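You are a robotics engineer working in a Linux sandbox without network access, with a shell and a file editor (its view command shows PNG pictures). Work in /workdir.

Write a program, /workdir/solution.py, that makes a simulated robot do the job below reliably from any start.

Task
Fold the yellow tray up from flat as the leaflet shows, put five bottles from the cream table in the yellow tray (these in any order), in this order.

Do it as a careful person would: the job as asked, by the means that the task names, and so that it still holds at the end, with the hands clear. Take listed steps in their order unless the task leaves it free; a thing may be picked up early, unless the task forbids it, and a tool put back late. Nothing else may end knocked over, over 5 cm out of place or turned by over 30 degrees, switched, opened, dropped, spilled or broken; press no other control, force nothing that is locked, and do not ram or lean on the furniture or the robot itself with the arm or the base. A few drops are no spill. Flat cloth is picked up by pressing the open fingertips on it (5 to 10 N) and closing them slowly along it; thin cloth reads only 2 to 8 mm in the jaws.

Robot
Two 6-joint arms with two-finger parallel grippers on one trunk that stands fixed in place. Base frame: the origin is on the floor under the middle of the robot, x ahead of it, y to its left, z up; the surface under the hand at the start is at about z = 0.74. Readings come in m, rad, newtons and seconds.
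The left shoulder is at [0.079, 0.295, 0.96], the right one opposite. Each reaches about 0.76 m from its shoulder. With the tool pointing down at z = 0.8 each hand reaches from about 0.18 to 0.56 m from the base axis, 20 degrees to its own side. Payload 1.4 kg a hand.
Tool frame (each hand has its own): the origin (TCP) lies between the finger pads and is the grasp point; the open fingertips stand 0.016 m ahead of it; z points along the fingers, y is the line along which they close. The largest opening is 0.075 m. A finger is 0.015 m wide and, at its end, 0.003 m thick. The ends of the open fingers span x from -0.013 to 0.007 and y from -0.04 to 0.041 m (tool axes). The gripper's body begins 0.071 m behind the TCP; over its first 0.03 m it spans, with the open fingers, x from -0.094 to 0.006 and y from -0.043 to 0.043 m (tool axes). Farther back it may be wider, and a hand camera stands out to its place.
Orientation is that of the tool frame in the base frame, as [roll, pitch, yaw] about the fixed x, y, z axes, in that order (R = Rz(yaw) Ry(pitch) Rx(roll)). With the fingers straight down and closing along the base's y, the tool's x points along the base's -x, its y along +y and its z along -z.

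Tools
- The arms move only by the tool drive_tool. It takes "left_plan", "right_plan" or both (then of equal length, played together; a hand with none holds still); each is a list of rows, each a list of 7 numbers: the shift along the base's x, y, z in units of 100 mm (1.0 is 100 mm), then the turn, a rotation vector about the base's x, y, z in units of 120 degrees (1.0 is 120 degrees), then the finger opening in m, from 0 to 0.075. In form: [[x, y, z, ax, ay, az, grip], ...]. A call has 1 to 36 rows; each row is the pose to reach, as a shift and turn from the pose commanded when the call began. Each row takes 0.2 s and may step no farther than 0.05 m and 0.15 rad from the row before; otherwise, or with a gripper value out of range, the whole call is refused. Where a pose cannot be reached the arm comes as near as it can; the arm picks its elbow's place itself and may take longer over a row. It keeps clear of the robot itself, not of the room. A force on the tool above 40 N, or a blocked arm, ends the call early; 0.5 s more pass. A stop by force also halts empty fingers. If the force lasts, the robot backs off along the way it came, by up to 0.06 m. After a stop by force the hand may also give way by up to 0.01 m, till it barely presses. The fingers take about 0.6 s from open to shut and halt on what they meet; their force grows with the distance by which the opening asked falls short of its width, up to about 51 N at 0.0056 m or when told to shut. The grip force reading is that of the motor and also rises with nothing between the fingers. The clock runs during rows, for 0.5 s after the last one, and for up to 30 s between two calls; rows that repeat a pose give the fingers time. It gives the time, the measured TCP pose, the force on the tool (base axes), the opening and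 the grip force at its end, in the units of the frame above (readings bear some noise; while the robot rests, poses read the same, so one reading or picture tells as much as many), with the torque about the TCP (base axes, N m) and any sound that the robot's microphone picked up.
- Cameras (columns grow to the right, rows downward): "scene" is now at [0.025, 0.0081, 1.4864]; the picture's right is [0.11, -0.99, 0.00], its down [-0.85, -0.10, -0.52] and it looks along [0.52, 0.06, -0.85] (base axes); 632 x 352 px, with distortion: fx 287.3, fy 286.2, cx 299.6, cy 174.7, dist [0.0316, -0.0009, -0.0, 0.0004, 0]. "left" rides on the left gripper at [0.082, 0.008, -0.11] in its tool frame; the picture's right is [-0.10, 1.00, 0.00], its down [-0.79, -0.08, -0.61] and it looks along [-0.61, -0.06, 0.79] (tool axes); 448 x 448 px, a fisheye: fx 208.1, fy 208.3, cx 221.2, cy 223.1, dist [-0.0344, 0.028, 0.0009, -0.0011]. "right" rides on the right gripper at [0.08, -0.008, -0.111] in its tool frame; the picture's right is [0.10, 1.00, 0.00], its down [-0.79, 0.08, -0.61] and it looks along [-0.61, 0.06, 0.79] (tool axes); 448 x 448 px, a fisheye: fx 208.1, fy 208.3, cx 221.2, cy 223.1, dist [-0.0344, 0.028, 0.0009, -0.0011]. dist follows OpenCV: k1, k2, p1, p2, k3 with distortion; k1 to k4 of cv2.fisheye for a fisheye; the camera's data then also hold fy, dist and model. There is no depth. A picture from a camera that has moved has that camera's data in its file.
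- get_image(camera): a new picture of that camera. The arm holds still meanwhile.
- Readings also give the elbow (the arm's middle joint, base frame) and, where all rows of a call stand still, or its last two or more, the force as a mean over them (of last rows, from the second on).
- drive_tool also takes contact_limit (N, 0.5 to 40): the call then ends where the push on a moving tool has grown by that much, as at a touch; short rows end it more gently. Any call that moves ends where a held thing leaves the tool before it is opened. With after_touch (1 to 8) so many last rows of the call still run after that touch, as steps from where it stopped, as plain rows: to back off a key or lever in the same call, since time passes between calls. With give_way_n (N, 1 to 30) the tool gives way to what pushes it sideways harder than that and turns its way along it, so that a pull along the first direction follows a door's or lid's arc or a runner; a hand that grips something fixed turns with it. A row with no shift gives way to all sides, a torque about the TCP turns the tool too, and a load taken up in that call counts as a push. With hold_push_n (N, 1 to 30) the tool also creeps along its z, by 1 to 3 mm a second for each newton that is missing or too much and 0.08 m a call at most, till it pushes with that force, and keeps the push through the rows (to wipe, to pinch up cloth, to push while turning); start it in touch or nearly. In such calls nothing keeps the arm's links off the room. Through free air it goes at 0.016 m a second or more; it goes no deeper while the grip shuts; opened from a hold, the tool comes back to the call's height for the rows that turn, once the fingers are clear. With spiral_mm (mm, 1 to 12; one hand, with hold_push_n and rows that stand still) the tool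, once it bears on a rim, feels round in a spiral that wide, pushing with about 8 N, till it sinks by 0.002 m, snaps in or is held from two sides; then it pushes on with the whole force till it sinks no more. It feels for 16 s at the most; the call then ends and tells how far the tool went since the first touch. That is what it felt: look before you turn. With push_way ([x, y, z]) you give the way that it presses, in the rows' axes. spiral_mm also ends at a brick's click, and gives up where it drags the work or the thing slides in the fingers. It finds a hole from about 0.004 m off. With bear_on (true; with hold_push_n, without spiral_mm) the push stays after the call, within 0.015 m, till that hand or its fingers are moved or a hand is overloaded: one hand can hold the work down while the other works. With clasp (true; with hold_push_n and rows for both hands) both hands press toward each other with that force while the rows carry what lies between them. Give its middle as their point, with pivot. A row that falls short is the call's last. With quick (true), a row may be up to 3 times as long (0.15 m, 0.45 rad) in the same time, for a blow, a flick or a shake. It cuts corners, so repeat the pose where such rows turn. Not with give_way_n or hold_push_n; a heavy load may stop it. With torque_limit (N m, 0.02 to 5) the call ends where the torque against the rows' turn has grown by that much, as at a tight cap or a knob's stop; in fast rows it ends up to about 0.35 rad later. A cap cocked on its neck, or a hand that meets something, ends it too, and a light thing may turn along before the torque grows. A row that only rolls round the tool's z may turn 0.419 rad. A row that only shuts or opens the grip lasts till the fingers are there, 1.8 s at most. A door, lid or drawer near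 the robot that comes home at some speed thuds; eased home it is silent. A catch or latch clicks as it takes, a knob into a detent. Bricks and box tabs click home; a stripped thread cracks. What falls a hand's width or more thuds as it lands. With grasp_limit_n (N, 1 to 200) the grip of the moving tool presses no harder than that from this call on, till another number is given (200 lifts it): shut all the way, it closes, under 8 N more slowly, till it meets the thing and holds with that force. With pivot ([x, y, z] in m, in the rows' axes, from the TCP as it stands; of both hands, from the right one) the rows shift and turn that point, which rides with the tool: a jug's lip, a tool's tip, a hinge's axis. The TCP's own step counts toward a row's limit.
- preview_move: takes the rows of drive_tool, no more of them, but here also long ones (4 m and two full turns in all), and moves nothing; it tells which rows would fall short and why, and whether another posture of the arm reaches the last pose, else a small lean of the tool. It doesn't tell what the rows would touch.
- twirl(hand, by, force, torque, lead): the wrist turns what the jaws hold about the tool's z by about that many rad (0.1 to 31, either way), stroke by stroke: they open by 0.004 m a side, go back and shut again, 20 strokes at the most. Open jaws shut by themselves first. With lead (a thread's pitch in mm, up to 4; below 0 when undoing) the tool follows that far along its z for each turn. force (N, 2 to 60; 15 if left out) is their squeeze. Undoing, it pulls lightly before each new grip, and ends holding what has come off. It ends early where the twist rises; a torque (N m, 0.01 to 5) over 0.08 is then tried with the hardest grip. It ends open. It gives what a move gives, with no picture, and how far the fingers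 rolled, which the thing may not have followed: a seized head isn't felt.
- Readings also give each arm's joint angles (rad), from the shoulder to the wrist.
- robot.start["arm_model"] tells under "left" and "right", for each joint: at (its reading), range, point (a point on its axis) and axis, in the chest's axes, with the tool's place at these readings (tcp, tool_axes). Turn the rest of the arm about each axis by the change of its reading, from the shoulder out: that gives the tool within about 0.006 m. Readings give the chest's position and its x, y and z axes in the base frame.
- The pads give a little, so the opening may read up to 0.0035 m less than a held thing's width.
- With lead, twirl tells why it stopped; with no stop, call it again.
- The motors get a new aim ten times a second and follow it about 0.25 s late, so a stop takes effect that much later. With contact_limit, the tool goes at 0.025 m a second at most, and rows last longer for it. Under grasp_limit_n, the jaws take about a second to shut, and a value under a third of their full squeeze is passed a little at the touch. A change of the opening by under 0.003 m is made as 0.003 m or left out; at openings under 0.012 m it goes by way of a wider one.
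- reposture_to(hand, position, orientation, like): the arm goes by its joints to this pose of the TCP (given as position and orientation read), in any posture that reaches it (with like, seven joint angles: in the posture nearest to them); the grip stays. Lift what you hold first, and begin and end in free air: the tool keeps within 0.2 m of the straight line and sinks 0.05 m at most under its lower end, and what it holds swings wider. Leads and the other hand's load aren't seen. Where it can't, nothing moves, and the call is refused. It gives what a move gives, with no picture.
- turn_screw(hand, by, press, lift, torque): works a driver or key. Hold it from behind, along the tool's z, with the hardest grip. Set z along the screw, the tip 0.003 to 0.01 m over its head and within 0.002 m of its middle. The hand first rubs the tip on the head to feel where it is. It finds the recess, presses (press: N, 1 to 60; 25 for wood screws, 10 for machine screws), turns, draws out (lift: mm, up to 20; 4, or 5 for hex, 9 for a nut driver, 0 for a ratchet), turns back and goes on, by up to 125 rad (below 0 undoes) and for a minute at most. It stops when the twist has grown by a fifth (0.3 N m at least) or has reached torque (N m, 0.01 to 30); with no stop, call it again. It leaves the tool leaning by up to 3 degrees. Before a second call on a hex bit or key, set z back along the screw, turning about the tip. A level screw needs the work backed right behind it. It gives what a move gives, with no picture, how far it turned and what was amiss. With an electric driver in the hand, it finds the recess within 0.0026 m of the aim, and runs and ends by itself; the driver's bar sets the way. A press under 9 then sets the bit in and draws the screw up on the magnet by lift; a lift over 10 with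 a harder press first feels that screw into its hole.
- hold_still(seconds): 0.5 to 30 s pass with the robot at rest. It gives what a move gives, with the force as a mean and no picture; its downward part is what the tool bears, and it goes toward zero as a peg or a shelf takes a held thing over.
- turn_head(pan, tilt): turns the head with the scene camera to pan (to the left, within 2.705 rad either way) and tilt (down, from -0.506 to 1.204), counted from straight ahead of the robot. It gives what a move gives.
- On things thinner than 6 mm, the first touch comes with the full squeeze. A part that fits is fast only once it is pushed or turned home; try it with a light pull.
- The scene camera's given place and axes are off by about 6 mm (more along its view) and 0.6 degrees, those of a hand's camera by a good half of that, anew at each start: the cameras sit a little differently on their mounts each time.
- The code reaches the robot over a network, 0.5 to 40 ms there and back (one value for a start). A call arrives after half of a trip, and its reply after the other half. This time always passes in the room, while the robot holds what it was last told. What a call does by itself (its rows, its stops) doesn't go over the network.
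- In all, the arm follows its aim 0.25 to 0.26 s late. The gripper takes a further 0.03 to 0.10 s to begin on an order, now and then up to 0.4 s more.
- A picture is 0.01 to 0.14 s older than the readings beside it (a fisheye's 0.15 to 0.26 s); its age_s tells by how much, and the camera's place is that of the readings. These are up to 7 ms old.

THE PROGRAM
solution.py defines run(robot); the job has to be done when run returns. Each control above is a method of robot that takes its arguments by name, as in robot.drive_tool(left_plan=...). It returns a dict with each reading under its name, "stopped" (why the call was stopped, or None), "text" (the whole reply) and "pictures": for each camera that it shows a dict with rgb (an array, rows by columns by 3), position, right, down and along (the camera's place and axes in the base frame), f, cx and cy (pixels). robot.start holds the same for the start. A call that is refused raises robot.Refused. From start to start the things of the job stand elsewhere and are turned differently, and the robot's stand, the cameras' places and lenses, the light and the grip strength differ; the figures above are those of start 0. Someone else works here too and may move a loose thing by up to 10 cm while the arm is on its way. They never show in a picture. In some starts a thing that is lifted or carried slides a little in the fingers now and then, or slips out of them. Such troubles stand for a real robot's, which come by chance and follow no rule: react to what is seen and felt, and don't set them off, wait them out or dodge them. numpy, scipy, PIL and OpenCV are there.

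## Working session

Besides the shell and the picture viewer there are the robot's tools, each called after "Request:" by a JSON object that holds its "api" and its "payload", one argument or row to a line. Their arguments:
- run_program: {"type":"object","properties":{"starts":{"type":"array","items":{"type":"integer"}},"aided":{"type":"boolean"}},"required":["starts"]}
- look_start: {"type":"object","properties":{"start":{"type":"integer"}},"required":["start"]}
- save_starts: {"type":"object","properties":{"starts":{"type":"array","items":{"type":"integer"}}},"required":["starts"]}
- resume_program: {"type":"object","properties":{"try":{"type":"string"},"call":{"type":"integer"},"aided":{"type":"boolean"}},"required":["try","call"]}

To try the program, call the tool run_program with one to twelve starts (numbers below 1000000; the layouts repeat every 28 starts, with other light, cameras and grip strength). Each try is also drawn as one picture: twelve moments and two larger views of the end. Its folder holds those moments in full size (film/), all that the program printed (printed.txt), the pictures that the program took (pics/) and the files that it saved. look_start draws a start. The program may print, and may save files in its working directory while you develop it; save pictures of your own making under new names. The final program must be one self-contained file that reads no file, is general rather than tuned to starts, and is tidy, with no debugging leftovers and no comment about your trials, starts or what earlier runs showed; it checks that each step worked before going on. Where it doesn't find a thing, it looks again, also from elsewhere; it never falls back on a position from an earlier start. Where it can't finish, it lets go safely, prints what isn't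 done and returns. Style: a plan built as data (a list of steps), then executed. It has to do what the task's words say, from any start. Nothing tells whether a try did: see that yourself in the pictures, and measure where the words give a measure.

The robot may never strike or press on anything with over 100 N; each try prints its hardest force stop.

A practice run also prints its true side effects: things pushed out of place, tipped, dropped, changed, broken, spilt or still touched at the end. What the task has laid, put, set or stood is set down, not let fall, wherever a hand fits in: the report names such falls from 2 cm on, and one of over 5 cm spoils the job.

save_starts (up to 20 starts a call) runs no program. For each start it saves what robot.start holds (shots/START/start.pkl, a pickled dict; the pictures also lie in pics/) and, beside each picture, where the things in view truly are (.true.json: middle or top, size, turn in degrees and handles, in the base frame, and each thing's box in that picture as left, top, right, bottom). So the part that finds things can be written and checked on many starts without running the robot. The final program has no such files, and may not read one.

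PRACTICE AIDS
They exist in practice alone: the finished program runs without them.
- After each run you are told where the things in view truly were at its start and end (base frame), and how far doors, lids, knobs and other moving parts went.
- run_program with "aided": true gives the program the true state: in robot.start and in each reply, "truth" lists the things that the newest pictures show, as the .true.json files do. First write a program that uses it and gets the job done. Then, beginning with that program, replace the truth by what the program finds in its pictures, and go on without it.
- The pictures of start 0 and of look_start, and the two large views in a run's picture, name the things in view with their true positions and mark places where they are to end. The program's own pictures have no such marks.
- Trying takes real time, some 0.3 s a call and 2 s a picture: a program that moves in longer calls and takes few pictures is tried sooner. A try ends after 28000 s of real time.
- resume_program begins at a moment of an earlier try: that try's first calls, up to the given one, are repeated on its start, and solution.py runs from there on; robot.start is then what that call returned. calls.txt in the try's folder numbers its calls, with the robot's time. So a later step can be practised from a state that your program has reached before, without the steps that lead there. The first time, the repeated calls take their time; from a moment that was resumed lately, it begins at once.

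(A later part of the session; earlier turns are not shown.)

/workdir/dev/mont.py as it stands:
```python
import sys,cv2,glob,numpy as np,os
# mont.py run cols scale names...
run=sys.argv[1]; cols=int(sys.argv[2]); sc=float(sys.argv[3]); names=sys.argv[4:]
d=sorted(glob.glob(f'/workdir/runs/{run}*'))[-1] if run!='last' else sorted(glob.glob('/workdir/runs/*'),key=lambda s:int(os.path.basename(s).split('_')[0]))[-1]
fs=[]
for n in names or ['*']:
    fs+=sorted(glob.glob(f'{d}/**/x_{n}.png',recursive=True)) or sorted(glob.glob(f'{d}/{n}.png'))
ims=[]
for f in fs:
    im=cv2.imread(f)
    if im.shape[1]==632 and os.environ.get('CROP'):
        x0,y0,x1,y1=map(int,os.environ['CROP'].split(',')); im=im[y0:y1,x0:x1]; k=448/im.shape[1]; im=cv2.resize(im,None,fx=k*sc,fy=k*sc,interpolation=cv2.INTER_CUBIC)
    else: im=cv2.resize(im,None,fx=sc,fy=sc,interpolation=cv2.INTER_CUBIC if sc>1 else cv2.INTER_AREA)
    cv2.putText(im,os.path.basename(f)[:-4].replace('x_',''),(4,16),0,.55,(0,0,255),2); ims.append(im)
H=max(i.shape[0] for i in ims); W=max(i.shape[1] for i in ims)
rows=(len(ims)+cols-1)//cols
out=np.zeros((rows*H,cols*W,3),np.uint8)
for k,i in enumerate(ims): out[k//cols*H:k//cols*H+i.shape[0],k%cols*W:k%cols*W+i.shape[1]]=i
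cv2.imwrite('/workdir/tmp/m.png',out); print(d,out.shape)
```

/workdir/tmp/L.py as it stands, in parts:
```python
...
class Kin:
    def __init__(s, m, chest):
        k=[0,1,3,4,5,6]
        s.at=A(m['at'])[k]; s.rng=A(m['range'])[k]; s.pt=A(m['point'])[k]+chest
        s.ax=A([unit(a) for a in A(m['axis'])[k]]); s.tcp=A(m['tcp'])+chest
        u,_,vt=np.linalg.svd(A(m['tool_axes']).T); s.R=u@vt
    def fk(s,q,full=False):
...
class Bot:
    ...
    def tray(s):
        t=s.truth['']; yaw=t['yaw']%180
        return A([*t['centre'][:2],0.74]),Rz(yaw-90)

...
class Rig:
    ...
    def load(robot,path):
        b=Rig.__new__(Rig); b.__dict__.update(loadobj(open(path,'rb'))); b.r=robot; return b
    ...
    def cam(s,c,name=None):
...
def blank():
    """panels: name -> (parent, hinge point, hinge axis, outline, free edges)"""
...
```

View /workdir/tmp/m.png

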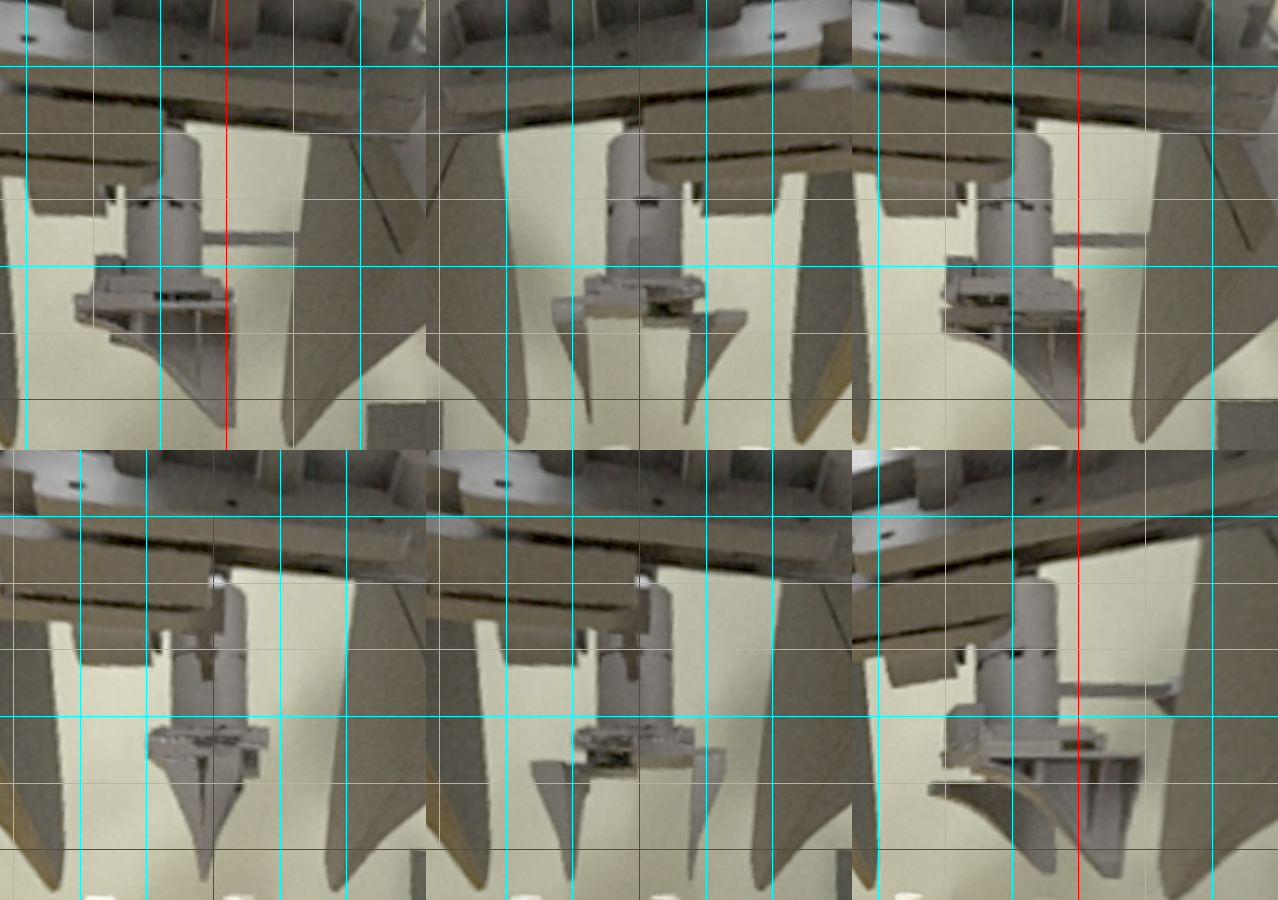

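```bash
cd /workdir && mkdir -p src && cat > src/a_math.py <<'EOF'
"""Fold a roll-end card tray up from flat and stand five bottles in it."""
import itertools
import math
import re

import cv2
import numpy as np
from scipy.ndimage import map_coordinates
from scipy.optimize import least_squares
from scipy.spatial.transform import Rotation

A = np.array
X, Y, UP = np.eye(3)
DOWN = np.diag([-1., 1., -1.])
SIDES = ('left', 'right')
OTHER = {'left': 'right', 'right': 'left'}


class Trouble(Exception):
    """A step did not go as planned."""


# ---------------------------------------------------------------- geometry

def unit(v):
    v = A(v, float)
    return v / np.linalg.norm(v, axis=-1, keepdims=True)


def turn(vector):
    return cv2.Rodrigues(A(vector, float))[0]


def about(axis, degrees):
    return turn(A(axis) * math.radians(degrees))


def rotvec(R):
    return Rotation.from_matrix(R).as_rotvec()


def square(M):
    """The rotation nearest to M."""
    u, _, vt = np.linalg.svd(M)
    return u @ vt


def swing(start, degrees, toward=UP):
    """The direction start, swung toward another that is square to it."""
    return start * math.cos(math.radians(degrees)) + toward * math.sin(math.radians(degrees))


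def aimed(azimuth, lean, roll=0):
    """Fingers down, leaning toward the azimuth, the camera on the low side unless rolled."""
    return about(UP, azimuth) @ about(Y, -lean) @ about(UP, roll) @ DOWN


def wrap(angle):
    return (angle + np.pi) % (2 * np.pi) - np.pi


def dot(a, b):
    return (a * b).sum(-1)

EOF
cat > src/b_kin.py <<'EOF'

# ---------------------------------------------------------------- the arms' kinematics and bulk

JOINTS = [0, 1, 3, 4, 5, 6]
# Spheres (x, y, z, radius) that cover a finger, y counted outward from its pad, and the rest of a hand.
FINGER = A([(x, y, z, r) for z, y, r, xs in (
    (14.5, .7, 1.5, (6, 0, -5)), (8, 1.5, 2.5, (5, -3, -11)), (0, 2.5, 3.5, (4, -7, -17)),
    (-14, 4.5, 6, (2, -13, -28)), (-32, 8, 9, (-1, -22, -42)), (-52, 14, 15, (-6, -30, -55, -80))) for x in xs]) / 1000
PALM = A([(x, y, -78, 20) for x in (-10, -45, -80) for y in (-28, 0, 28)]
         + [(-44, 0, z, 33) for z in (-110, -140, -170, -200)]
         + [(25, 0, -120, 14), (52, 0, -120, 14), (82, 0, -115, 26)]) / 1000
HAND = 2 * len(FINGER) + len(PALM)
RADII = np.r_[FINGER[:, 3], FINGER[:, 3], PALM[:, 3], .034, [.042] * 6]


class Chain:
    """Forward and inverse kinematics of one arm; all methods take stacks of poses too."""

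    def __init__(self, model, origin, axes):
        self.at = A(model['at'])[JOINTS]
        self.range = A(model['range'])[JOINTS]
        self.points = origin + A(model['point'])[JOINTS] @ axes
        self.axes = unit(A(model['axis'])[JOINTS] @ axes)
        self.tcp = origin + A(model['tcp']) @ axes
        self.R = square((A(model['tool_axes']) @ axes).T)
        self.skew = A([np.cross(np.eye(3), axis) for axis in self.axes])
        P = self.points
        wrist = P[5] + self.axes[5] * ((P[4] - P[5]) @ self.axes[5])
        self.wrist = self.R.T @ (wrist - self.tcp)
        self.links = [np.linalg.norm(a - b) for a, b in ((P[1], P[2]), (P[2], P[3]), (P[3], wrist))]
        self.shoulder = np.hypot(*(P[1] - P[0])[:2]), P[1][2]
        self.zero = self.angles(self.tcp, self.R)[0]
        slopes = wrap(self.angles(*self.fk(self.at + .01 * np.eye(6))[:2])[0] - self.zero) / .01
        self.to_joints = np.linalg.inv(np.round(slopes))

    def fk(self, q):
        """Tool place and axes, and each joint's point and axis."""
        q = A(q, float) - self.at
        R, t, points, axes = np.eye(3), np.zeros(3), [], []
        for i, K in enumerate(self.skew):
            points.append(R @ self.points[i] + t)
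            axes.append(R @ self.axes[i])
            a = q[..., i, None, None]
            R = R @ (np.eye(3) + np.sin(a) * K + (1 - np.cos(a)) * (K @ K))
            t = points[-1] - R @ self.points[i]
        return (R @ self.tcp + t, R @ self.R,
                np.stack(np.broadcast_arrays(*points), -2), np.stack(np.broadcast_arrays(*axes), -2))

    def angles(self, p, R):
        """The posture as plain geometric angles, and how much reach is left."""
        upper, fore, drop = self.links
        w = p + R @ self.wrist - self.points[0]
        heading = np.arctan2(w[..., 1], w[..., 0])
        out = np.stack([np.cos(heading), np.sin(heading), 0 * heading], -1)
        side, z = np.cross(UP, out), R[..., :, 2]
        pitch = np.arctan2(dot(z, out), -z[..., 2])
        r = dot(w, out) - drop * np.sin(pitch) - self.shoulder[0]
        h = w[..., 2] + self.points[0][2] + drop * np.cos(pitch) - self.shoulder[1]
        d = np.hypot(r, h)
        a = np.arccos(np.clip((upper ** 2 + d ** 2 - fore ** 2) / (2 * upper * d), -1, 1))
        b = np.arccos(np.clip((fore ** 2 + d ** 2 - upper ** 2) / (2 * fore * d), -1, 1))
        ahead = unit(np.cross(z, side))
        roll = np.arctan2(dot(R[..., :, 1], ahead), -dot(R[..., :, 0], ahead))
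        rise = np.arctan2(h, r)
        return np.stack([heading, rise + a, rise - b, pitch, np.arcsin(np.clip(dot(z, side), -1, 1)), roll], -1), upper + fore - d

    def ik(self, p, R):
        """Joint angles, and the room left to the nearest limit (rad; below 0 is out of reach)."""
        angles, slack = self.angles(p, R)
        q = self.at + wrap(angles - self.zero) @ self.to_joints
        q[..., 5] = wrap(q[..., 5])
        room = np.minimum(q - self.range[:, 0], self.range[:, 1] - q).min(-1)
        return q, np.minimum(room, 10 * slack)

    def spheres(self, q, grip):
        """Centres of the spheres (see RADII) that cover hand and forearm."""
        p, R, P, _ = self.fk(q)
        half = np.broadcast_to(A(grip, float) / 2, p.shape[:-1])[..., None, None]
        finger = FINGER[:, :3] + half * Y
        local = np.concatenate([finger, finger * [1, -1, 1], PALM[:, :3] + 0 * half], -2)
        hand = p[..., None, :] + local @ np.swapaxes(R, -1, -2)
        fore = P[..., 3:4, :] + (P[..., 2:3, :] - P[..., 3:4, :]) * np.linspace(0, 1, 6)[:, None]
        return np.concatenate([hand, P[..., 4:5, :], fore], -2)


def apart(a, b):
    """Least gap between two arms' spheres."""
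    return (np.linalg.norm(a[..., :, None, :] - b[..., None, :, :], axis=-1) - RADII[:, None] - RADII).min((-1, -2))

EOF
cat > tmp/t.py <<'EOF'
exec(open('src/a_math.py').read()+open('src/b_kin.py').read())
import pickle,time
np.set_printoptions(precision=4,suppress=True,linewidth=200)
for n in (0,5,23):
  s=pickle.load(open(f'shots/{n}/start.pkl','rb'))
  for h in SIDES:
    k=Chain(s['arm_model'][h],A(s['chest position']),A(s['chest axes']))
    q=k.at+np.random.uniform(-.6,.6,(500,6)); q=np.clip(q,k.range[:,0]+.02,k.range[:,1]-.02); p,R,_,_=k.fk(q); t=time.time(); q2,room=k.ik(p,R); t=time.time()-t
    p2,R2,_,_=k.fk(q2); print(h,k.wrist,np.round(k.links,4),np.percentile(np.linalg.norm(p2-p,axis=1),[50,95,100]),abs(R2-R).max(),np.percentile(abs(q2-q).max(1),[50,95,100]),t,k.fk(k.at)[0]-s[h+'_position'],k.spheres(q,np.zeros(500)).shape,k.spheres(q[0],0).shape)
print(k.to_joints,k.range)
EOF
python3 tmp/t.py
```

```text
left [-0.044  -0.     -0.1663] [0.264  0.2522 0.074 ] [0. 0. 0.] 0.00010097313317414518 [0.0001 0.0002 0.0004] 0.0006172657012939453 [0.     0.0002 0.0002] (500, 61, 3) (61, 3)
right [-0.0439 -0.     -0.1664] [0.264  0.2523 0.0739] [0.     0.0001 0.0001] 8.767193378349768e-05 [0.0001 0.0003 0.0005] 0.0005161762237548828 [-0.      0.0002  0.0001] (500, 61, 3) (61, 3)
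left [-0.044  -0.     -0.1663] [0.264  0.2523 0.074 ] [0. 0. 0.] 8.713896020651202e-05 [0.0001 0.0002 0.0002] 0.0005490779876708984 [-0.0002  0.     -0.    ] (500, 61, 3) (61, 3)
right [-0.044   0.     -0.1663] [0.264  0.2522 0.074 ] [0.     0.0001 0.0001] 0.00017150249415404106 [0.0001 0.0003 0.0004] 0.0005953311920166016 [-0.0002  0.      0.    ] (500, 61, 3) (61, 3)
left [-0.044   0.     -0.1663] [0.264  0.2523 0.074 ] [0.     0.0001 0.0001] 0.00019496726361158644 [0.0001 0.0002 0.0006] 0.0005970001220703125 [ 0.0001 -0.0002  0.0001] (500, 61, 3) (61, 3)
right [-0.044  -0.     -0.1663] [0.264  0.2523 0.074 ] [0. 0. 0.] 5.378110188655749e-05 [0.     0.0002 0.0003] 0.0005114078521728516 [ 0.0001 -0.0002  0.0002] (500, 61, 3) (61, 3)
[[ 1.  0.  0.  0.  0.  0.]
 [-0. -1.  1. -0. -0. -0.]
 [-0. -0. -1.  1. -0. -0.]
 [-0. -0. -0. -1. -0. -0.]
 [-0. -0. -0. -0. -1. -0.]
 [ 0.  0.  0.  0.  0.  1.]] [[-2.5831  3.0194]
 [-1.5359  2.0595]
 [ 0.0349  3.0543]
 [-1.5359  1.5359]
 [ 0.0349  3.1067]
 [-2.0595  2.0595]]
```

```bash
cd /workdir && cat > src/c_cam.py <<'EOF'

# ---------------------------------------------------------------- cameras

class Camera:
    """A picture with its lens and its place in the base frame."""

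    def __init__(self, picture):
        self.rgb = picture['rgb']
        self.p = A(picture['position'], float)
        self.R = square(A([picture['right'], picture['down'], picture['along']]).T)
        self.f = A([picture['f'], picture.get('fy', picture['f'])])
        self.centre = A([picture['cx'], picture['cy']])
        self.dist = A(picture.get('dist', [0] * 5), float)
        self.fisheye = picture.get('model') == 'fisheye'

    def project(self, points, p=None, R=None):
        """Pixels of points, seen from the camera's place or from another."""
        v = (A(points, float) - (self.p if p is None else p)) @ (self.R if R is None else R)
        d = self.dist
        if self.fisheye:
            r = np.hypot(v[..., 0], v[..., 1]) + 1e-12
            angle = np.minimum(np.arctan2(r, v[..., 2]), 1.7)
            xy = v[..., :2] * (angle * np.polyval([*d[3::-1], 1], angle ** 2) / r)[..., None]
        else:
            x, y = np.moveaxis(np.clip(v[..., :2] / np.maximum(v[..., 2:], 1e-3), -3, 3), -1, 0)
            r = x * x + y * y
            k = 1 + r * (d[0] + r * (d[1] + r * d[4]))
            xy = np.stack([x * k + 2 * d[2] * x * y + d[3] * (r + 2 * x * x),
                           y * k + 2 * d[3] * x * y + d[2] * (r + 2 * y * y)], -1)
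        return xy * self.f + self.centre

    def rays(self, pixels):
        xy = (A(pixels, float) - self.centre) / self.f
        if self.fisheye:
            r = angle = np.hypot(xy[..., 0], xy[..., 1]) + 1e-12
            for _ in range(12):
                angle = r / np.polyval([*self.dist[3::-1], 1], angle ** 2)
            v = np.concatenate([xy * (np.sin(angle) / r)[..., None], np.cos(angle)[..., None]], -1)
        else:
            xy = cv2.undistortPoints(xy.reshape(-1, 1, 2), np.eye(3), self.dist).reshape(xy.shape)
            v = unit(np.concatenate([xy, np.ones_like(xy[..., :1])], -1))
        return v @ self.R.T

    def at_height(self, pixels, z):
        rays = self.rays(pixels)
        return self.p + rays * ((z - self.p[2]) / rays[..., 2])[..., None]


def sample(image, pixels, outside=0., order=1):
    return map_coordinates(image, [pixels[..., 1], pixels[..., 0]], order=order, cval=outside)


def fingertip_pixel(camera, guess):
    """The upper end of the dark finger near a pixel, or None."""
    x0, y0 = np.round(guess).astype(int) - 16
    zoom = 6
    patch = camera.rgb[y0:y0 + 40, x0:x0 + 33].max(2).astype(np.float32)
    patch = cv2.resize(patch, None, fx=zoom, fy=zoom, interpolation=cv2.INTER_CUBIC)
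    dark, light = np.percentile(patch, [4, 70])
    count, labels, stats, _ = cv2.connectedComponentsWithStats((patch < dark + .45 * (light - dark)).astype(np.uint8))
    if count < 2:
        return None
    ys, xs = np.nonzero(labels == 1 + np.argmax(stats[1:, 4]))
    end = ys < ys.min() + 2 * zoom
    if ys.min() == 0 or np.ptp(xs[end]) > 8 * zoom:
        return None
    return A([x0, y0]) + (A([xs[end].mean(), ys.min()]) + .5) / zoom - .5

EOF
cat > src/d_rig.py <<'EOF'

# ---------------------------------------------------------------- moving the soft arms

OPEN = .075
TIP = A([0, 0, .016])
STIFFNESS = A([80., 80, 80, 10, 10, 10])                # N m / rad
FRICTION = A([.005, .015, .008, .012, .010, .007])      # rad by which a joint trails its command
NO_FORCE = np.zeros(3)


class Way:
    """A waypoint: where a point of the tool is to be, and the force that it exerts there."""

    def __init__(self, p, R, grip=None, force=NO_FORCE, tool=TIP, rows=1):
        self.p, self.R, self.grip, self.force, self.tool, self.rows = A(p, float), R, grip, A(force, float), tool, rows

    def but(self, shift=0, **changes):
        return Way(**{**vars(self), 'p': self.p + shift, **changes})


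def trace(start, ways, step=.03, turn_step=.1):
    """TCP places, axes, openings, forces and tool points along straight lines through the waypoints."""
    rows = []
    tcp, R, grip, force = start.p - start.R @ start.tool, start.R, start.grip, start.force
    for way in ways:
        first, spin = tcp + R @ way.tool, rotvec(way.R @ R.T)
        last = grip if way.grip is None else way.grip
        count = max(way.rows, math.ceil(max(np.linalg.norm(way.p - first) / step, np.linalg.norm(spin) / turn_step) - .05))
        for f in np.arange(1, count + 1) / count:
            axes = turn(spin * f) @ R
            rows.append((first + (way.p - first) * f - axes @ way.tool, axes, grip + (last - grip) * f,
                         force + (way.force - force) * f, way.tool))
        tcp, R, grip, force, _ = rows[-1]
    return [A(column) for column in zip(*rows)]


class Arm:
    """One arm: its readings, its goal, and what the hand camera has taught about its errors."""

    def __init__(self, side, start):
        self.side, self.sign = side, 1 if side == 'left' else -1
        self.chain = Chain(start['arm_model'][side], A(start['chest position']), A(start['chest axes']))
        self.read = self.goal = self.order = self.chain.at
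        self.grip = self.width = start[side + '_grip_width']
        self.force, self.heading = NO_FORCE, np.zeros(6)
        self.offset, self.play, self.friction = np.zeros(6), np.full(6, .005), FRICTION
        self.mount_shift, self.mount_turn = np.zeros(3), np.zeros(3)

    def joints(self):
        return self.read + self.offset - self.play * self.heading

    def pose(self):
        return self.chain.fk(self.joints())[:2]

    def point(self, tool=TIP):
        p, R = self.pose()
        return p + R @ tool

    def aim(self, tool=TIP):
        """The waypoint last driven to."""
        p, R = self.chain.fk(self.goal)[:2]
        return Way(p + R @ tool, R, self.grip, self.force, tool)

    def levers(self, q, tool):
        p, R, points, axes = self.chain.fk(q)
        return np.cross(axes, (p + (R @ tool[..., None])[..., 0])[..., None, :] - points)

    def felt(self, tool=TIP):
        """The force that the tool exerts, from how far the joints stand off their commands."""
        weight = 1 / (STIFFNESS * FRICTION)
        torque = STIFFNESS * (self.order - self.read - self.friction * self.heading)
        return np.linalg.lstsq(self.levers(self.joints(), tool) * weight[:, None], torque * weight, rcond=None)[0]

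    def spheres(self):
        return self.chain.spheres(self.joints(), self.grip)


class Rig:
    """The robot's controls, with the joints' give, friction and offsets made up for."""

    def __init__(self, robot):
        self.robot = robot
        self.arms = {side: Arm(side, robot.start) for side in SIDES}
        self.reply, self.clicks = robot.start, 0

    def note(self, reply):
        if 'left_position' in reply:
            self.reply = reply
            for side, arm in self.arms.items():
                arm.read, arm.width = A(reply[side + '_joint angles'])[JOINTS], reply[side + '_grip_width']
        self.clicks += 'click' in reply['text']
        return reply

    def move(self, side, ways, step=.03, turn_step=.1, **options):
        arm = self.arms[side]
        p, R, grips, forces, tools = trace(arm.aim(), ways, step, turn_step)
        q, room = arm.chain.ik(p, R)
        if room.min() < -.05:
            raise Trouble(f'the {side} hand cannot reach that far')
        self.drive(side, q, grips, (arm.levers(q, tools) @ forces[..., None])[..., 0], forces, **options)

    def drive(self, side, path, grips, torques, forces, **options):
        """Follow a path of joint angles."""
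        arm = self.arms[side]
        rows, goal, heading, order = [], arm.goal, arm.heading, arm.order
        for q, grip, torque, force in zip(path, grips, torques, forces):
            heading = np.clip(heading + (q - goal) / .003, -1, 1)
            target = q - arm.offset + heading * (arm.friction + arm.play) + torque / STIFFNESS
            target = np.clip(target, arm.chain.range[:, 0] + .005, arm.chain.range[:, 1] - .005)
            (p0, p1), (R0, R1) = arm.chain.fk([order, target])[:2]
            count = math.ceil(max(np.linalg.norm(p1 - p0) / .045, np.linalg.norm(rotvec(R1 @ R0.T)) / .14, .1))
            rows += [(order + (target - order) * k / count, q, heading, grip, force) for k in range(1, count + 1)]
            goal, order = q, target
        for first in range(0, len(rows), 36):
            batch = rows[first:first + 36]
            p, R = arm.chain.fk([arm.order] + [row[0] for row in batch])[:2]
            plan = np.c_[(p[1:] - p[0]) * 10, rotvec(R[1:] @ R[0].T) / math.radians(120),
                         np.clip([row[3] for row in batch], 0, OPEN)]
            reply = self.note(self.robot.drive_tool(**{side + '_plan': plan.tolist()}, **options))
            arm.order, arm.goal, arm.heading, arm.grip, arm.force = batch[-1]
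            if reply['stopped'] or 'out of reach' in reply['text']:
                arm.order, arm.heading, arm.force = arm.read, np.zeros(6), NO_FORCE
                arm.goal = arm.joints()
                raise Trouble(f"the {side} arm was stopped: {reply['stopped'] or 'out of reach'}")

    def picture(self, name):
        camera = Camera(self.note(self.robot.get_image(camera=name))['pictures'][name])
        if name in SIDES:
            arm = self.arms[name]
            R = Rotation.from_euler('xyz', self.reply[name + '_orientation']).as_matrix()
            camera.mount = R.T @ (camera.p - self.reply[name + '_position']), R.T @ camera.R
            camera.read, camera.heading = arm.read, arm.heading
            p, R = arm.pose()
            camera.p, camera.R = p + R @ (camera.mount[0] + arm.mount_shift), R @ turn(arm.mount_turn) @ camera.mount[1]
        return camera

EOF
grep -h "stopped in row" -r runs/*/printed.txt runs/*/calls.txt 2>/dev/null | head -3; tail -3 runs/030_start19/calls.txt | cut -c1-600; grep -h "note" runs/*/out.txt | cut -c1-260 | sort | uniq -c | sort -rn | head -12
```

```text
   note: ["stopped in row 8 (right hand): the force on the tool changed by as much as was asked; the commanded pose now lies on the row's line, as far along as the tool got"] stopped= stopped in row 8 (right hand): the force on the tool changed by as much as was asked; the commanded pose now lies on the row's line, as far along as the tool got
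   note: ["stopped in row 8 (left hand): the force on the tool changed by as much as was asked; the commanded pose now lies on the row's line, as far along as the tool got"] stopped= stopped in row 8 (left hand): the force on the tool changed by as much as was asked; the commanded pose now lies on the row's line, as far along as the tool got
   note: ['stopped in row 5 (right hand): the force on the tool changed by as much as was asked; the commanded pose now l']
33 54.6 s drive_tool
34 54.6 s get_image
35 56.6 s drive_tool
      1    note: ['stops so far: 1, the hardest at 41 N', 'stopped in row 7 (left hand): the force on the tool passed its limit at 41 N (the readings are from after the stop) (hand on the other arm); the commanded pose is now the']
      1    note: ['stops so far: 1, the hardest at 40 N', 'stopped in row 7 (left hand): the force on the tool passed its limit at 40 N (the readings are from after the stop); the commanded pose is now the measured one']
      1    note: ['left hand out of reach, approached as far as the arm can: row 6 (row 6: the arm would meet the other arm; short by 0.015 m and 0.0 rad)']
      1    note: ['left hand out of reach, approached as far as the arm can: row 15 (row 15: the arm would meet the other arm; short by 0.012 m and 0.052 rad)']
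      1    note: ["left hand out of reach, approached as far as the arm can: row 9 (row 9: the arm can't take that pose from this"]
      1    note: ["left hand out of reach, approached as far as the arm can: row 6 (row 6: the arm would meet the robot's body; short by 0.011 m and 0.052 rad)"]
      1    note: ["left hand out of reach, approached as far as the arm can: row 25 (row 25: the arm would meet the robot's body; short by 0.012 m and 0.0 rad)"]
```

```bash
cd /workdir && ls runs/024_start19 runs/023_start19 | head -40; python3 dev/mont.py 024 2 1.5 l1 l3
```

```text
runs/023_start19:
calls.txt
ck_ear3.pkl
film
film.png
out.txt
pics
printed.txt
solution.py

runs/024_start19:
calls.txt
ck_ear4.pkl
ck_pinch.pkl
ck_w60.pkl
film
film.png
out.txt
pics
printed.txt
solution.py
x_l1.pkl
x_l1.png
x_l2.pkl
x_l2.png
x_l3.pkl
x_l3.png
/workdir/runs/024_start19 (672, 1344, 3)
```

View /workdir/tmp/m.png

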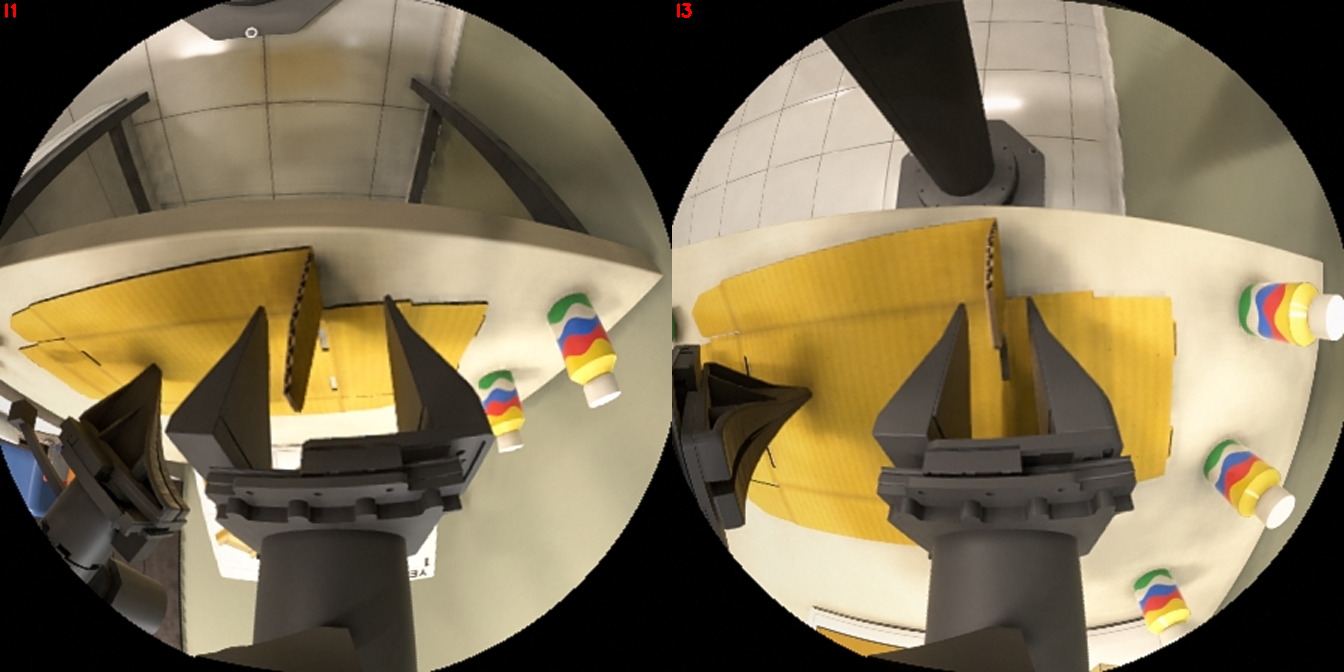

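```bash
cd /workdir && cat > src/e_tray.py <<'EOF'

# ---------------------------------------------------------------- the tray's pattern
# Tray frame: origin under the floor's middle, x across (away from the robot), y along (to the left).

CARD = .003
HALF_WIDTH, HALF_LENGTH = .069, .113        # the floor, to its creases
WALL, EAR_ROOT, EAR, OUTER, TOP, INNER = .0483, .110, .066, .0485, .0065, .047


def pattern():
    """Each panel's parent, hinge point, hinge axis and outline in the flat blank."""
    w, n, z = HALF_WIDTH, HALF_LENGTH, CARD / 2
    ridge, lip = n + OUTER, n + OUTER + TOP
    panels = {'floor': (None, None, None, A([(w, -n), (w, n), (-w, n), (-w, -n)]))}
    for s in (1, -1):
        outline = A([(w, -.1115), (w + WALL, -.1115), (w + WALL, .1115), (w, .1115)])
        panels['wall', s] = 'floor', A([s * w, 0, z]), -s * Y, outline * [s, 1]
        for e in (1, -1):
            outline = A([(.1155, .110), (.113, .150), (.0997, .176), (.0765, .176), (.0727, .172), (.0727, .110)])
            panels['ear', s, e] = ('wall', s), A([0, e * EAR_ROOT, z]), e * X, outline * [s, e]
    for e in (1, -1):
        for name, parent, y0, y1, x0, x1 in (('outer', 'floor', n, ridge, .0705, .0705),
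                                             ('top', ('outer', e), ridge, lip, .067, .067),
                                             ('inner', ('top', e), lip, lip + INNER, .0667, .0638)):
            panels[name, e] = parent, A([0, e * y0, z]), e * X, A([(x0, y0), (x1, y1), (-x1, y1), (-x0, y0)]) * [1, e]
    return panels


PANELS = pattern()
NAMES = list(PANELS)
HINGES = NAMES[1:]


def rim():
    """Points along the cut edges and the floor's creases: place, outward direction, panel, whether cut."""
    cut = {'wall': (1,), 'ear': (0, 1, 2, 4), 'outer': (0, 2), 'top': (), 'inner': (0, 1, 2)}
    bent = {'wall': (3,), 'ear': (5,), 'outer': (1, 3), 'top': (), 'inner': (3,)}
    rows = []
    for index, name in enumerate(NAMES[1:], 1):
        outline = PANELS[name][3]
        for edge in cut[name[0]] + bent[name[0]]:
            a, b = outline[edge], outline[(edge + 1) % len(outline)]
            out = unit([b[1] - a[1], a[0] - b[0]])
            out *= np.sign(out @ (a - outline.mean(0)))
            count = max(2, round(np.linalg.norm(b - a) / .006))
            for f in (np.arange(count) + .7) / (count + .4):
                p = a + (b - a) * f
                on_tab = name[0] == 'inner' and edge == 1 and .021 < abs(p[0]) < .052
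                if not on_tab:
                    rows.append(([*p, 0], [*out, 0], index, edge in cut[name[0]]))
    return [A(column) for column in zip(*rows)]


RIM = rim()


def frames(angles):
    """Axes and origins of all panels at these hinge angles (degrees)."""
    out = {'floor': (np.eye(3), np.zeros(3))}
    for name in HINGES:
        parent, point, axis, _ = PANELS[name]
        (R, t), bend = out[parent], about(axis, angles[name])
        out[name] = R @ bend, t + R @ (point - bend @ point)
    return A([R for R, _ in out.values()]), A([t for _, t in out.values()])


def cast(shape, eye, rays):
    """Distance along each ray to the first panel that it meets."""
    nearest = np.full(len(rays), np.inf)
    for name, R, t in zip(NAMES, *shape):
        o, d, outline = (eye - t) @ R, rays @ R, PANELS[name][3]
        reach = (CARD * (o[2] > CARD / 2) - o[2]) / np.where(abs(d[:, 2]) < 1e-9, 1e-9, d[:, 2])
        rel = (o[:2] + d[:, :2] * reach[:, None])[:, None] - outline
        edge = np.roll(outline, -1, 0) - outline
        turns = edge[:, 0] * rel[..., 1] - edge[:, 1] * rel[..., 0]
        hit = (reach > 0) & ((turns >= 0).all(1) | (turns <= 0).all(1))
        nearest[hit] = np.minimum(nearest, reach)[hit]
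    return nearest


def rim_points(shape, eye):
    """Place, outward direction and panel normal of the rim points, on the faces turned to the eye."""
    points, out, panel, _ = RIM
    R, t = shape[0][panel], shape[1][panel]
    upper = dot(eye - t, R[:, :, 2]) > CARD / 2
    return (R @ (points + np.outer(upper, CARD * UP))[..., None])[..., 0] + t, (R @ out[..., None])[..., 0], R[:, :, 2]


class Tray:
    """Where the tray is and how far each crease is folded."""

    def __init__(self, centre, yaw):
        self.centre, self.T = A(centre, float), about(UP, yaw)
        self.angles = dict.fromkeys(HINGES, 0.)

    def at(self, p):
        return self.centre + A(p, float) @ self.T.T

    def local(self, p):
        return (p - self.centre) @ self.T


# ---------------------------------------------------------------- seeing the tray

def yellowness(rgb):
    f = rgb.astype(np.float32)
    return cv2.GaussianBlur((f[..., 0] + f[..., 1]) / 2 - f[..., 2], (0, 0), .6)


def robot_mask(rgb):
    dark = (cv2.GaussianBlur(rgb.max(2), (0, 0), 1) < 70).astype(np.uint8)
    return cv2.dilate(cv2.morphologyEx(dark, cv2.MORPH_OPEN, np.ones((7, 7), np.uint8)), np.ones((7, 7), np.uint8))


def track(camera, tray, free=(), radii=(16, 10, 6, 4, 3)):
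    """Fit the pattern's outline to a picture.

    Gives the camera's place and axes in the tray frame, the hinge angles with the
    free ones refined, and the number of edge points that agree."""
    yellow, hidden = yellowness(camera.rgb), robot_mask(camera.rgb)
    p0, R0, x = tray.local(camera.p), tray.T.T @ camera.R, np.zeros(6 + len(free))

    def state(x):
        bends = {name: tray.angles[name] + math.degrees(d) for name, d in zip(free, x[6:])}
        return p0 + x[:3], turn(x[3:6]) @ R0, {**tray.angles, **bends}

    for radius in radii:
        p, R, angles = state(x)
        shape = frames(angles)
        points, out, normal = rim_points(shape, p)
        pixels = camera.project(points, p, R)
        along = camera.project(points + np.cross(normal, out) * .001, p, R) - pixels
        outward = camera.project(points + out * .001, p, R) - pixels
        across = unit(along[:, ::-1] * [1, -1] + 1e-9)
        across *= np.sign(dot(across, outward))[:, None]
        seen = np.isinf(cast(shape, p, unit(points + out * .003 - p))) & (abs(dot(unit(points - p), normal)) > .2)
        steps = np.arange(-radius - 3, radius + 3.01, .5)
        line = pixels[:, None] + across[:, None] * steps[:, None]
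        value, covered = sample(yellow, line), sample(hidden, line, 1, 0)
        drop, where, row = value[:, :-4] - value[:, 4:], steps[2:-2], np.arange(len(points))
        best = np.argmax((drop * (1 - .4 * abs(where) / radius))[:, 4:-4], 1) + 4
        near = best[:, None] + np.arange(-3, 4)
        weight = np.maximum(drop[row[:, None], near] - .4 * drop[row, best][:, None], 0)
        edges = pixels + across * (dot(weight, where[near]) / (weight.sum(1) + 1e-6))[:, None]
        ok = (seen & (drop[row, best] > 15) & (covered[row, best + 2] == 0)
              & (value[row, np.minimum(best + 8, len(steps) - 1)] < .6 * value[row, best - 4]))
        trust = np.where(RIM[3], 1, .3)[ok]

        def misfit(x):
            p, R, angles = state(x)
            moved = rim_points(frames(angles), p)[0] if free else points
            return np.r_[dot(camera.project(moved[ok], p, R) - edges[ok], across[ok]) * trust,
                         x / A([.02] * 3 + [.07] * 3 + [.2] * len(free)) * radius / 6]

        fit = least_squares(misfit, x, loss='cauchy', f_scale=max(.5, radius / 5),
                            x_scale=[.01] * 3 + [.05] * (3 + len(free)), max_nfev=12)
        x = fit.x
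    return (*state(x), int((abs(fit.fun[:ok.sum()]) < .7).sum()))


def calibrate(arm, tray, views):
    """Fit the arm's joint offsets and play, its camera's mount, and the tray's place to views of the blank."""
    tips = A([[.0083, y - .0007, .0119] for y in (-.0385, .0385)])
    shifts = []
    for camera, _, _ in views:
        p, R = camera.mount
        pixels = [fingertip_pixel(camera, guess) for guess in camera.project(tips, p, R)]
        if all(pixel is not None for pixel in pixels):
            fit = least_squares(lambda x: (camera.project(tips, p + x, R) - pixels).ravel(), np.zeros(3))
            if abs(fit.fun).max() < 1:
                shifts.append(fit.x)
    shift, doubt = (np.median(shifts, 0), .0002) if shifts else (np.zeros(3), .003)

    def misfit(x):
        T, errors = turn(x[20] * UP) @ tray.T, []
        for camera, p_seen, R_seen in views:
            p, R = arm.chain.fk(camera.read + x[:6] - x[6:12] * camera.heading)[:2]
            errors += [(p + R @ (camera.mount[0] + x[12:15]) - tray.centre - [*x[18:20], 0] - T @ p_seen) / .0015,
                       rotvec(R @ turn(x[15:18]) @ camera.mount[1] @ (T @ R_seen).T) / .006]
        return np.r_[np.concatenate(errors), x[:6] / [.015, .015, .02, .04, .04, .04], (x[6:12] - .005) / .004,
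                     (x[12:15] - shift) / doubt, x[15:18] / .004, x[18:] / [.006, .006, .015]]

    x = least_squares(misfit, np.r_[arm.offset, arm.play, shift, np.zeros(6)], loss='soft_l1', x_scale=.01).x
    arm.goal = arm.goal + x[:6] - arm.offset
    arm.offset, arm.play, arm.mount_shift, arm.mount_turn = x[:6], np.maximum(x[6:12], 0), x[12:15], x[15:18]
    tray.centre, tray.T = tray.centre + [*x[18:20], 0], turn(x[20] * UP) @ tray.T

EOF
cat > dev/h.py <<'EOF'

# ===== dev harness
import pickle, io, contextlib, traceback, time
np.set_printoptions(precision=4, suppress=True, linewidth=200)
def mm(x): return np.round(A(x)*1000,1)
class _P(pickle.Pickler):
    def reducer_override(s,o):
        if not isinstance(o,type) and globals().get(type(o).__name__) is type(o) and type(o).__module__==__name__: return (dict,([('__cls__',type(o).__name__),*o.__dict__.items()],))
        return NotImplemented
def loadobj(f):
    memo={}
    def fix(o):
        if isinstance(o,dict):
            if id(o) in memo: return memo[id(o)]
            d={k:fix(v) for k,v in o.items()}
            if '__cls__' in d: C=globals()[d.pop('__cls__')]; x=C.__new__(C); x.__dict__.update(d); d=x
            memo[id(o)]=d; return d
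        if isinstance(o,list): return [fix(v) for v in o]
        if isinstance(o,tuple): return tuple(fix(v) for v in o)
        return o
    raw=pickle.load(open(f,'rb')); return fix(raw)
def dumpobj(o,f):
    with open(f,'wb') as h: _P(h).dump(o)
TN={('wall',1):'front wall',('wall',-1):'back wall'}
for _e,_s in((1,'right'),(-1,'left')): TN.update({('ear',1,_e):_s+' front ear',('ear',-1,_e):_s+' back ear',('outer',_e):_s+' outer wall',('top',_e):_s+' wall top',('inner',_e):_s+' inner wall'})
DEV=dict(calls=0,truth={},bottles=[],pics=0,quiet=False)
class Spy:
    def __init__(s,r): s.r=r; s.start=r.start; s.take(r.start)
    def take(s,r):
        for t in r.get('truth',[]):
            if t['name']!='bottle': DEV['truth'][t['name'].replace('yellow tray','').strip()]=t
        if 'truth' in r: DEV['bottles']=[t for t in r['truth'] if t['name']=='bottle']
    def __getattr__(s,n):
        f=getattr(s.r,n)
        if not callable(f) or n=='Refused': return f
        def g(**k):
            r=f(**k); DEV['calls']+=1; s.take(r); DEV['time']=r.get('time',DEV.get('time'))
            extra=[l for l in r['text'].split('\n') if not l.startswith(('left_','right_','chest','head','time','left joints','right joints','stops so far'))]
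            if extra and n!='get_image': print('   note:',DEV['calls'],[e[:260] for e in extra])
            return r
        return g
def truth(): return {k:DEV['truth'][v]['now'] if v in DEV['truth'] else 0. for k,v in TN.items()}
def truetray():
    t=DEV['truth']['']; return Tray([*t['centre'][:2],.74],t['yaw']%180-90)
def tang(): return ' '.join(k[0][0]+''.join('+' if v>0 else '-' for v in k[1:])+'=%.0f'%v for k,v in truth().items() if abs(v)>.7)
def save(name,job):
    r=job.rig.robot; job.rig.robot=None; dumpobj((job,dict(DEV)),f'ck_{name}.pkl'); job.rig.robot=r; print('CHECKPOINT',name,'call',DEV['calls'])
def load(robot,run,name):
    job,d=loadobj(f'/workdir/runs/{run}/ck_{name}.pkl'); DEV.update(d); job.rig.robot=robot; return job
def keep(job,cam,name):
    cv2.imwrite(f'x_{name}.png',cam.rgb[:,:,::-1]); dumpobj(dict(cam=cam,tray=job.tray,truth=truth(),all=DEV['truth'],bottles=DEV['bottles'],arms=job.rig.arms),f'x_{name}.pkl')
EOF
cat > dev/tail.py <<'EOF'
_run=run
def run(robot):
    f=io.StringIO(); t0=time.process_time()
    with contextlib.redirect_stdout(f):
        try: _run(Spy(robot))
        except Exception: print(traceback.format_exc()[-1100:])
        print('cpu %.0f s'%(time.process_time()-t0))
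    open('out.txt','w').write(f.getvalue())
EOF
cat > mk3.sh <<'EOF'
#!/bin/bash
cd /workdir; cat src/[a-e]_*.py dev/h.py "$@" dev/tail.py > solution.py; cat src/[a-e]_*.py dev/h.py > tmp/L.py; python3 -m py_compile solution.py
EOF
chmod +x mk3.sh
cat > dev/x0.py <<'EOF'
class Job: pass
HOME={'left':[.3,.36,.92],'right':[.3,-.3,.92]}
def prologue(robot):
    j=Job(); j.rig=g=Rig(robot)
    for h in SIDES: g.move(h,[Way(HOME[h],DOWN,OPEN)])
    g.picture('scene'); j.tray=t=truetray()
    for h,sg in (('left',1),('right',-1)):
        views=[]
        for x,y,z,az,l in [(0,.05,.11,-60,15),(-.06,.09,.08,-10,25),(.05,.03,.09,-90,28),(-.04,.02,.06,-70,10),(0,.1,.11,-40,30),(.03,.04,.06,-80,20)]:
            g.move(h,[Way(t.at([x,sg*y,z]),t.T@aimed(az*sg,l))]); v=g.picture(h); p,R,_,n=track(v,t,radii=(24,16,10,6,4,3)); views.append((v,p,R)); print(n,end=' ')
        a=g.arms[h]; calibrate(a,t,views); print(h,mm(a.offset),mm(a.play),mm(a.mount_shift),mm(t.centre-truetray().centre))
        g.move(h,[Way(t.at([0,sg*.08,.14]),t.T@aimed(-60*sg,20)),Way(HOME[h],DOWN)])
    return j
def look(j,h,tool,name=None,free=()):
    """true place of the tool point in the tray frame; the tray is moved so that the arm agrees"""
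    a=j.rig.arms[h]; t=j.tray; v=j.rig.picture(h); t.angles=truth()
    if name: keep(j,v,name)
    p,R,an,n=track(v,t,free); Rt=R@(turn(a.mount_turn)@v.mount[1]).T; tip=p+Rt@(tool-v.mount[0]-a.mount_shift)
    t.T=turn(rotvec(v.R@R.T)*UP); t.centre=a.point(tool)-t.T@tip; j.n=n
    return tip
def gap(j): return round(float(apart(*[a.spheres() for a in j.rig.arms.values()]))*1000)
def say(j,h,tag,tool=TIP):
    a=j.rig.arms[h]; print(tag,mm(j.tray.local(a.point(tool))),np.round(a.felt(tool)@j.tray.T,1),'gap',gap(j),tang())
def padpt(R,d,g): return A([.0073 if R[2,0]<0 else -.006,-np.sign(R[:,1]@d)*g/2,.016])
CORNERS=A([[x,y,.016] for x in(.0073,-.006) for y in(.0014,-.0014)])
def corner(R,d): return CORNERS[np.argmax(CORNERS@(R.T@d))]
def hold(j,h,x,y,R,F=15):
    t=j.tray; R=t.T@R; pt=corner(R,-UP); w=Way(t.at([x,y,.003]),R,0,tool=pt)
    j.rig.move(h,[w.but(UP*.1),w.but(UP*.015)]); j.rig.move(h,[w,w.but(force=-F*UP,rows=3)],step=.005); say(j,h,'hold',pt)
def unhold(j,h):
    w=j.rig.arms[h].aim(); j.rig.move(h,[w.but(force=NO_FORCE,rows=3),w.but(UP*.02,force=NO_FORCE,rows=2),w.but(UP*.12,force=NO_FORCE)])
def seat(j,h,E,d0,R,g,pt,Fd=1.):
    """land outside the edge point E and slide up to it"""
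    t=j.tray; a=j.rig.arms[h]; p=E+d0*.005; w=Way(t.at(p),R,g,tool=pt)
    j.rig.move(h,[w.but(UP*.06),w.but(UP*.008)],step=.02)
    for i in range(6):
        tip=look(j,h,pt); print('  land',mm(tip),np.round(a.felt(pt)@t.T,1),j.n,gap(j))
        if tip[2]<.0005: break
        e=d0*((p-tip)@d0)
        e[2]=-min(tip[2]+.001,.005) if tip[2]<.004 or abs(e@d0)<.003 else .004-tip[2]
        j.rig.move(h,[a.aim(pt).but(t.T@e,rows=2)],step=.004)
    w=a.aim(pt).but(-t.T@d0*((tip-E)@d0)); n=1.5
    for i in range(6):
        j.rig.move(h,[w.but(force=-t.T@d0*n-UP*Fd,rows=4)])
        tip=look(j,h,pt); print('  push',n,mm(tip),np.round(a.felt(pt)@t.T,1))
        if (tip-E)@d0<.0008 and n>2: break
        n+=1.2
def arc(j,h,d0,L,pt,N,groups,k=.15):
    t=j.tray; a=j.rig.arms[h]; d0=t.T@d0; H=a.point(pt)-d0*L; R=a.aim().R
    for grp in groups:
        j.rig.move(h,[Way(H+swing(d0,th)*L,R,None,-swing(d0,th)*N+swing(d0,th+90)*k*math.radians(min(th,.45*th+5.5))/L,pt) for th in grp],step=.006); th=grp[-1]; x=a.point(pt)-H; r=np.hypot(x@d0,x[2])
        print('  ',th,'r %.1f th %.1f'%(r*1000,math.degrees(math.atan2(x[2],x@d0))),np.round(a.felt(pt)@t.T,1),tang())
        if r<L-.012: break
EOF
cat > dev/x1.py <<'EOF'
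def run(robot):
    j=prologue(robot); t=j.tray; save('cal',j)
    hold(j,'right',0,-.055,aimed(80,38,-80),18); j.rig.picture('scene'); save('hold',j)
    R=t.T@about(Y,-6)@aimed(-90,10); h='left'
    j.rig.move(h,[Way(t.at([-.1,.1,.1]),R,OPEN)]); pt=padpt(R,t.T@X,OPEN)
    seat(j,h,A([-.1173,.085,0]),-X,R,OPEN,pt); save('seat',j)
    arc(j,h,-X,WALL,pt,4,[[0],[2],[4],[6],[9],[12],[16],[20],[25],[30],[35,40],[45,50],[55,60],[65,70]]); look(j,h,pt,'l1'); save('arc',j)
EOF
./mk3.sh dev/x0.py dev/x1.py
```

```text
(no output)
```

Request:
{"api": "run_program", "payload": {
  "starts": [19],
  "aided": true
}}

```text
start 19: the program ran to its end; ended at 63 s after 49 calls; force stops 0; side effects: stall tray is still touched; picture: runs/032_start19/film.png
truly, at the start (base frame, m): yellow tray middle [0.431, 0.049, 0.741], turned 98.0 degrees; bottle middle [0.46, 0.326, 0.778], turned -20.0 degrees; yellow tray inside top [0.427, 0.049, 0.743], turned 98.0 degrees; bottle middle [0.596, 0.3, 0.778], turned 58.0 degrees; bottle middle [0.374, -0.218, 0.778], turned 150.0 degrees; bottle middle [0.341, 0.332, 0.778], turned -94.0 degrees; bottle middle [0.428, -0.296, 0.778], turned -58.0 degrees; yellow tray left back ear middle [0.359, -0.103, 0.741], turned to 0.0 degrees (shut 90.0, open 0.0); yellow tray right back ear middle [0.321, 0.176, 0.741], turned to 0.0 degrees (shut 90.0, open 0.0); yellow tray right wall top middle [0.408, 0.212, 0.741], turned to 0.0 degrees (shut 90.0, open 0.0); yellow tray right inner wall middle [0.405, 0.239, 0.741], turned to 0.0 degrees (shut 90.0, open 0.0); yellow tray right outer wall middle [0.412, 0.185, 0.741], turned to 0.0 degrees (shut 90.0, open 0.0); yellow tray back wall middle [0.338, 0.036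, 0.741], turned to 0.0 degrees (shut 90.0, open 0.0); yellow tray left outer wall middle [0.449, -0.087, 0.741], turned to 0.0 degrees (shut 90.0, open 0.0); yellow tray left wall top middle [0.453, -0.114, 0.741], turned to 0.0 degrees (shut 90.0, open 0.0); yellow tray left inner wall middle [0.457, -0.141, 0.741], turned to 0.0 degrees (shut 90.0, open 0.0)
truly, at the end (base frame, m): yellow tray middle [0.431, 0.049, 0.741], turned 97.0 degrees; bottle middle [0.46, 0.326, 0.778], turned -20.0 degrees; yellow tray inside top [0.427, 0.049, 0.743], turned 97.0 degrees; bottle middle [0.596, 0.3, 0.778], turned 58.0 degrees; bottle middle [0.374, -0.218, 0.778], turned 150.0 degrees; bottle middle [0.341, 0.332, 0.778], turned -94.0 degrees; bottle middle [0.428, -0.296, 0.778], turned -58.0 degrees; yellow tray left outer wall middle [0.449, -0.087, 0.741], turned to 0.0 degrees (shut 90.0, open 0.0); yellow tray right back ear middle [0.322, 0.176, 0.742], turned to 0.0 degrees (shut 90.0, open 0.0); yellow tray back wall middle [0.339, 0.037, 0.742], turned to 1.1 degrees (shut 90.0, open 0.0); yellow tray right outer wall middle [0.413, 0.185, 0.741], turned to 0.0 degrees (shut 90.0, open 0.0); yellow tray left wall top middle [0.453, -0.114, 0.742], turned to -0.0 degrees (shut 90.0, open 0.0); yellow tray front wall middle [0.524, 0.061, 0.742], turned to 0.1 degrees (shut 90.0, open 0.0); yellow tray right wall top middle [0.41, 0.213, 0.742], turned to -0.0 degrees (shut 90.0, open 0.0); yellow tray left front ear middle [0.54, -0.078, 0.742], turned to 0.0 degrees (shut 90.0, open 0.0); yellow tray left back ear middle [0.358, -0.102, 0.742], turned to 0.0 degrees (shut 90.0, open 0.0)
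truly, parts that move: yellow tray left back ear turns from 90 (shut) to 0 (open) degrees: 0 at the start, 0 to 0 on the way, 0 at the end; yellow tray right back ear turns from 90 (shut) to 0 (open) degrees: 0 at the start, 0 to 0 on the way, 0 at the end; yellow tray right wall top turns from 90 (shut) to 0 (open) degrees: 0 at the start, 0 to 0 on the way, -0 at the end; yellow tray right inner wall turns from 90 (shut) to 0 (open) degrees: 0 at the start, 0 to 0 on the way, 0 at the end; yellow tray right outer wall turns from 90 (shut) to 0 (open) degrees: 0 at the start, 0 to 0 on the way, 0 at the end; yellow tray back wall turns from 90 (shut) to 0 (open) degrees: 0 at the start, 0 to 3.2 on the way, 1.1 at the end; yellow tray left outer wall turns from 90 (shut) to 0 (open) degrees: 0 at the start, 0 to 0 on the way, 0 at the end; yellow tray left wall top turns from 90 (shut) to 0 (open) degrees: 0 at the start, 0 to 0 on the way, -0 at the end
```

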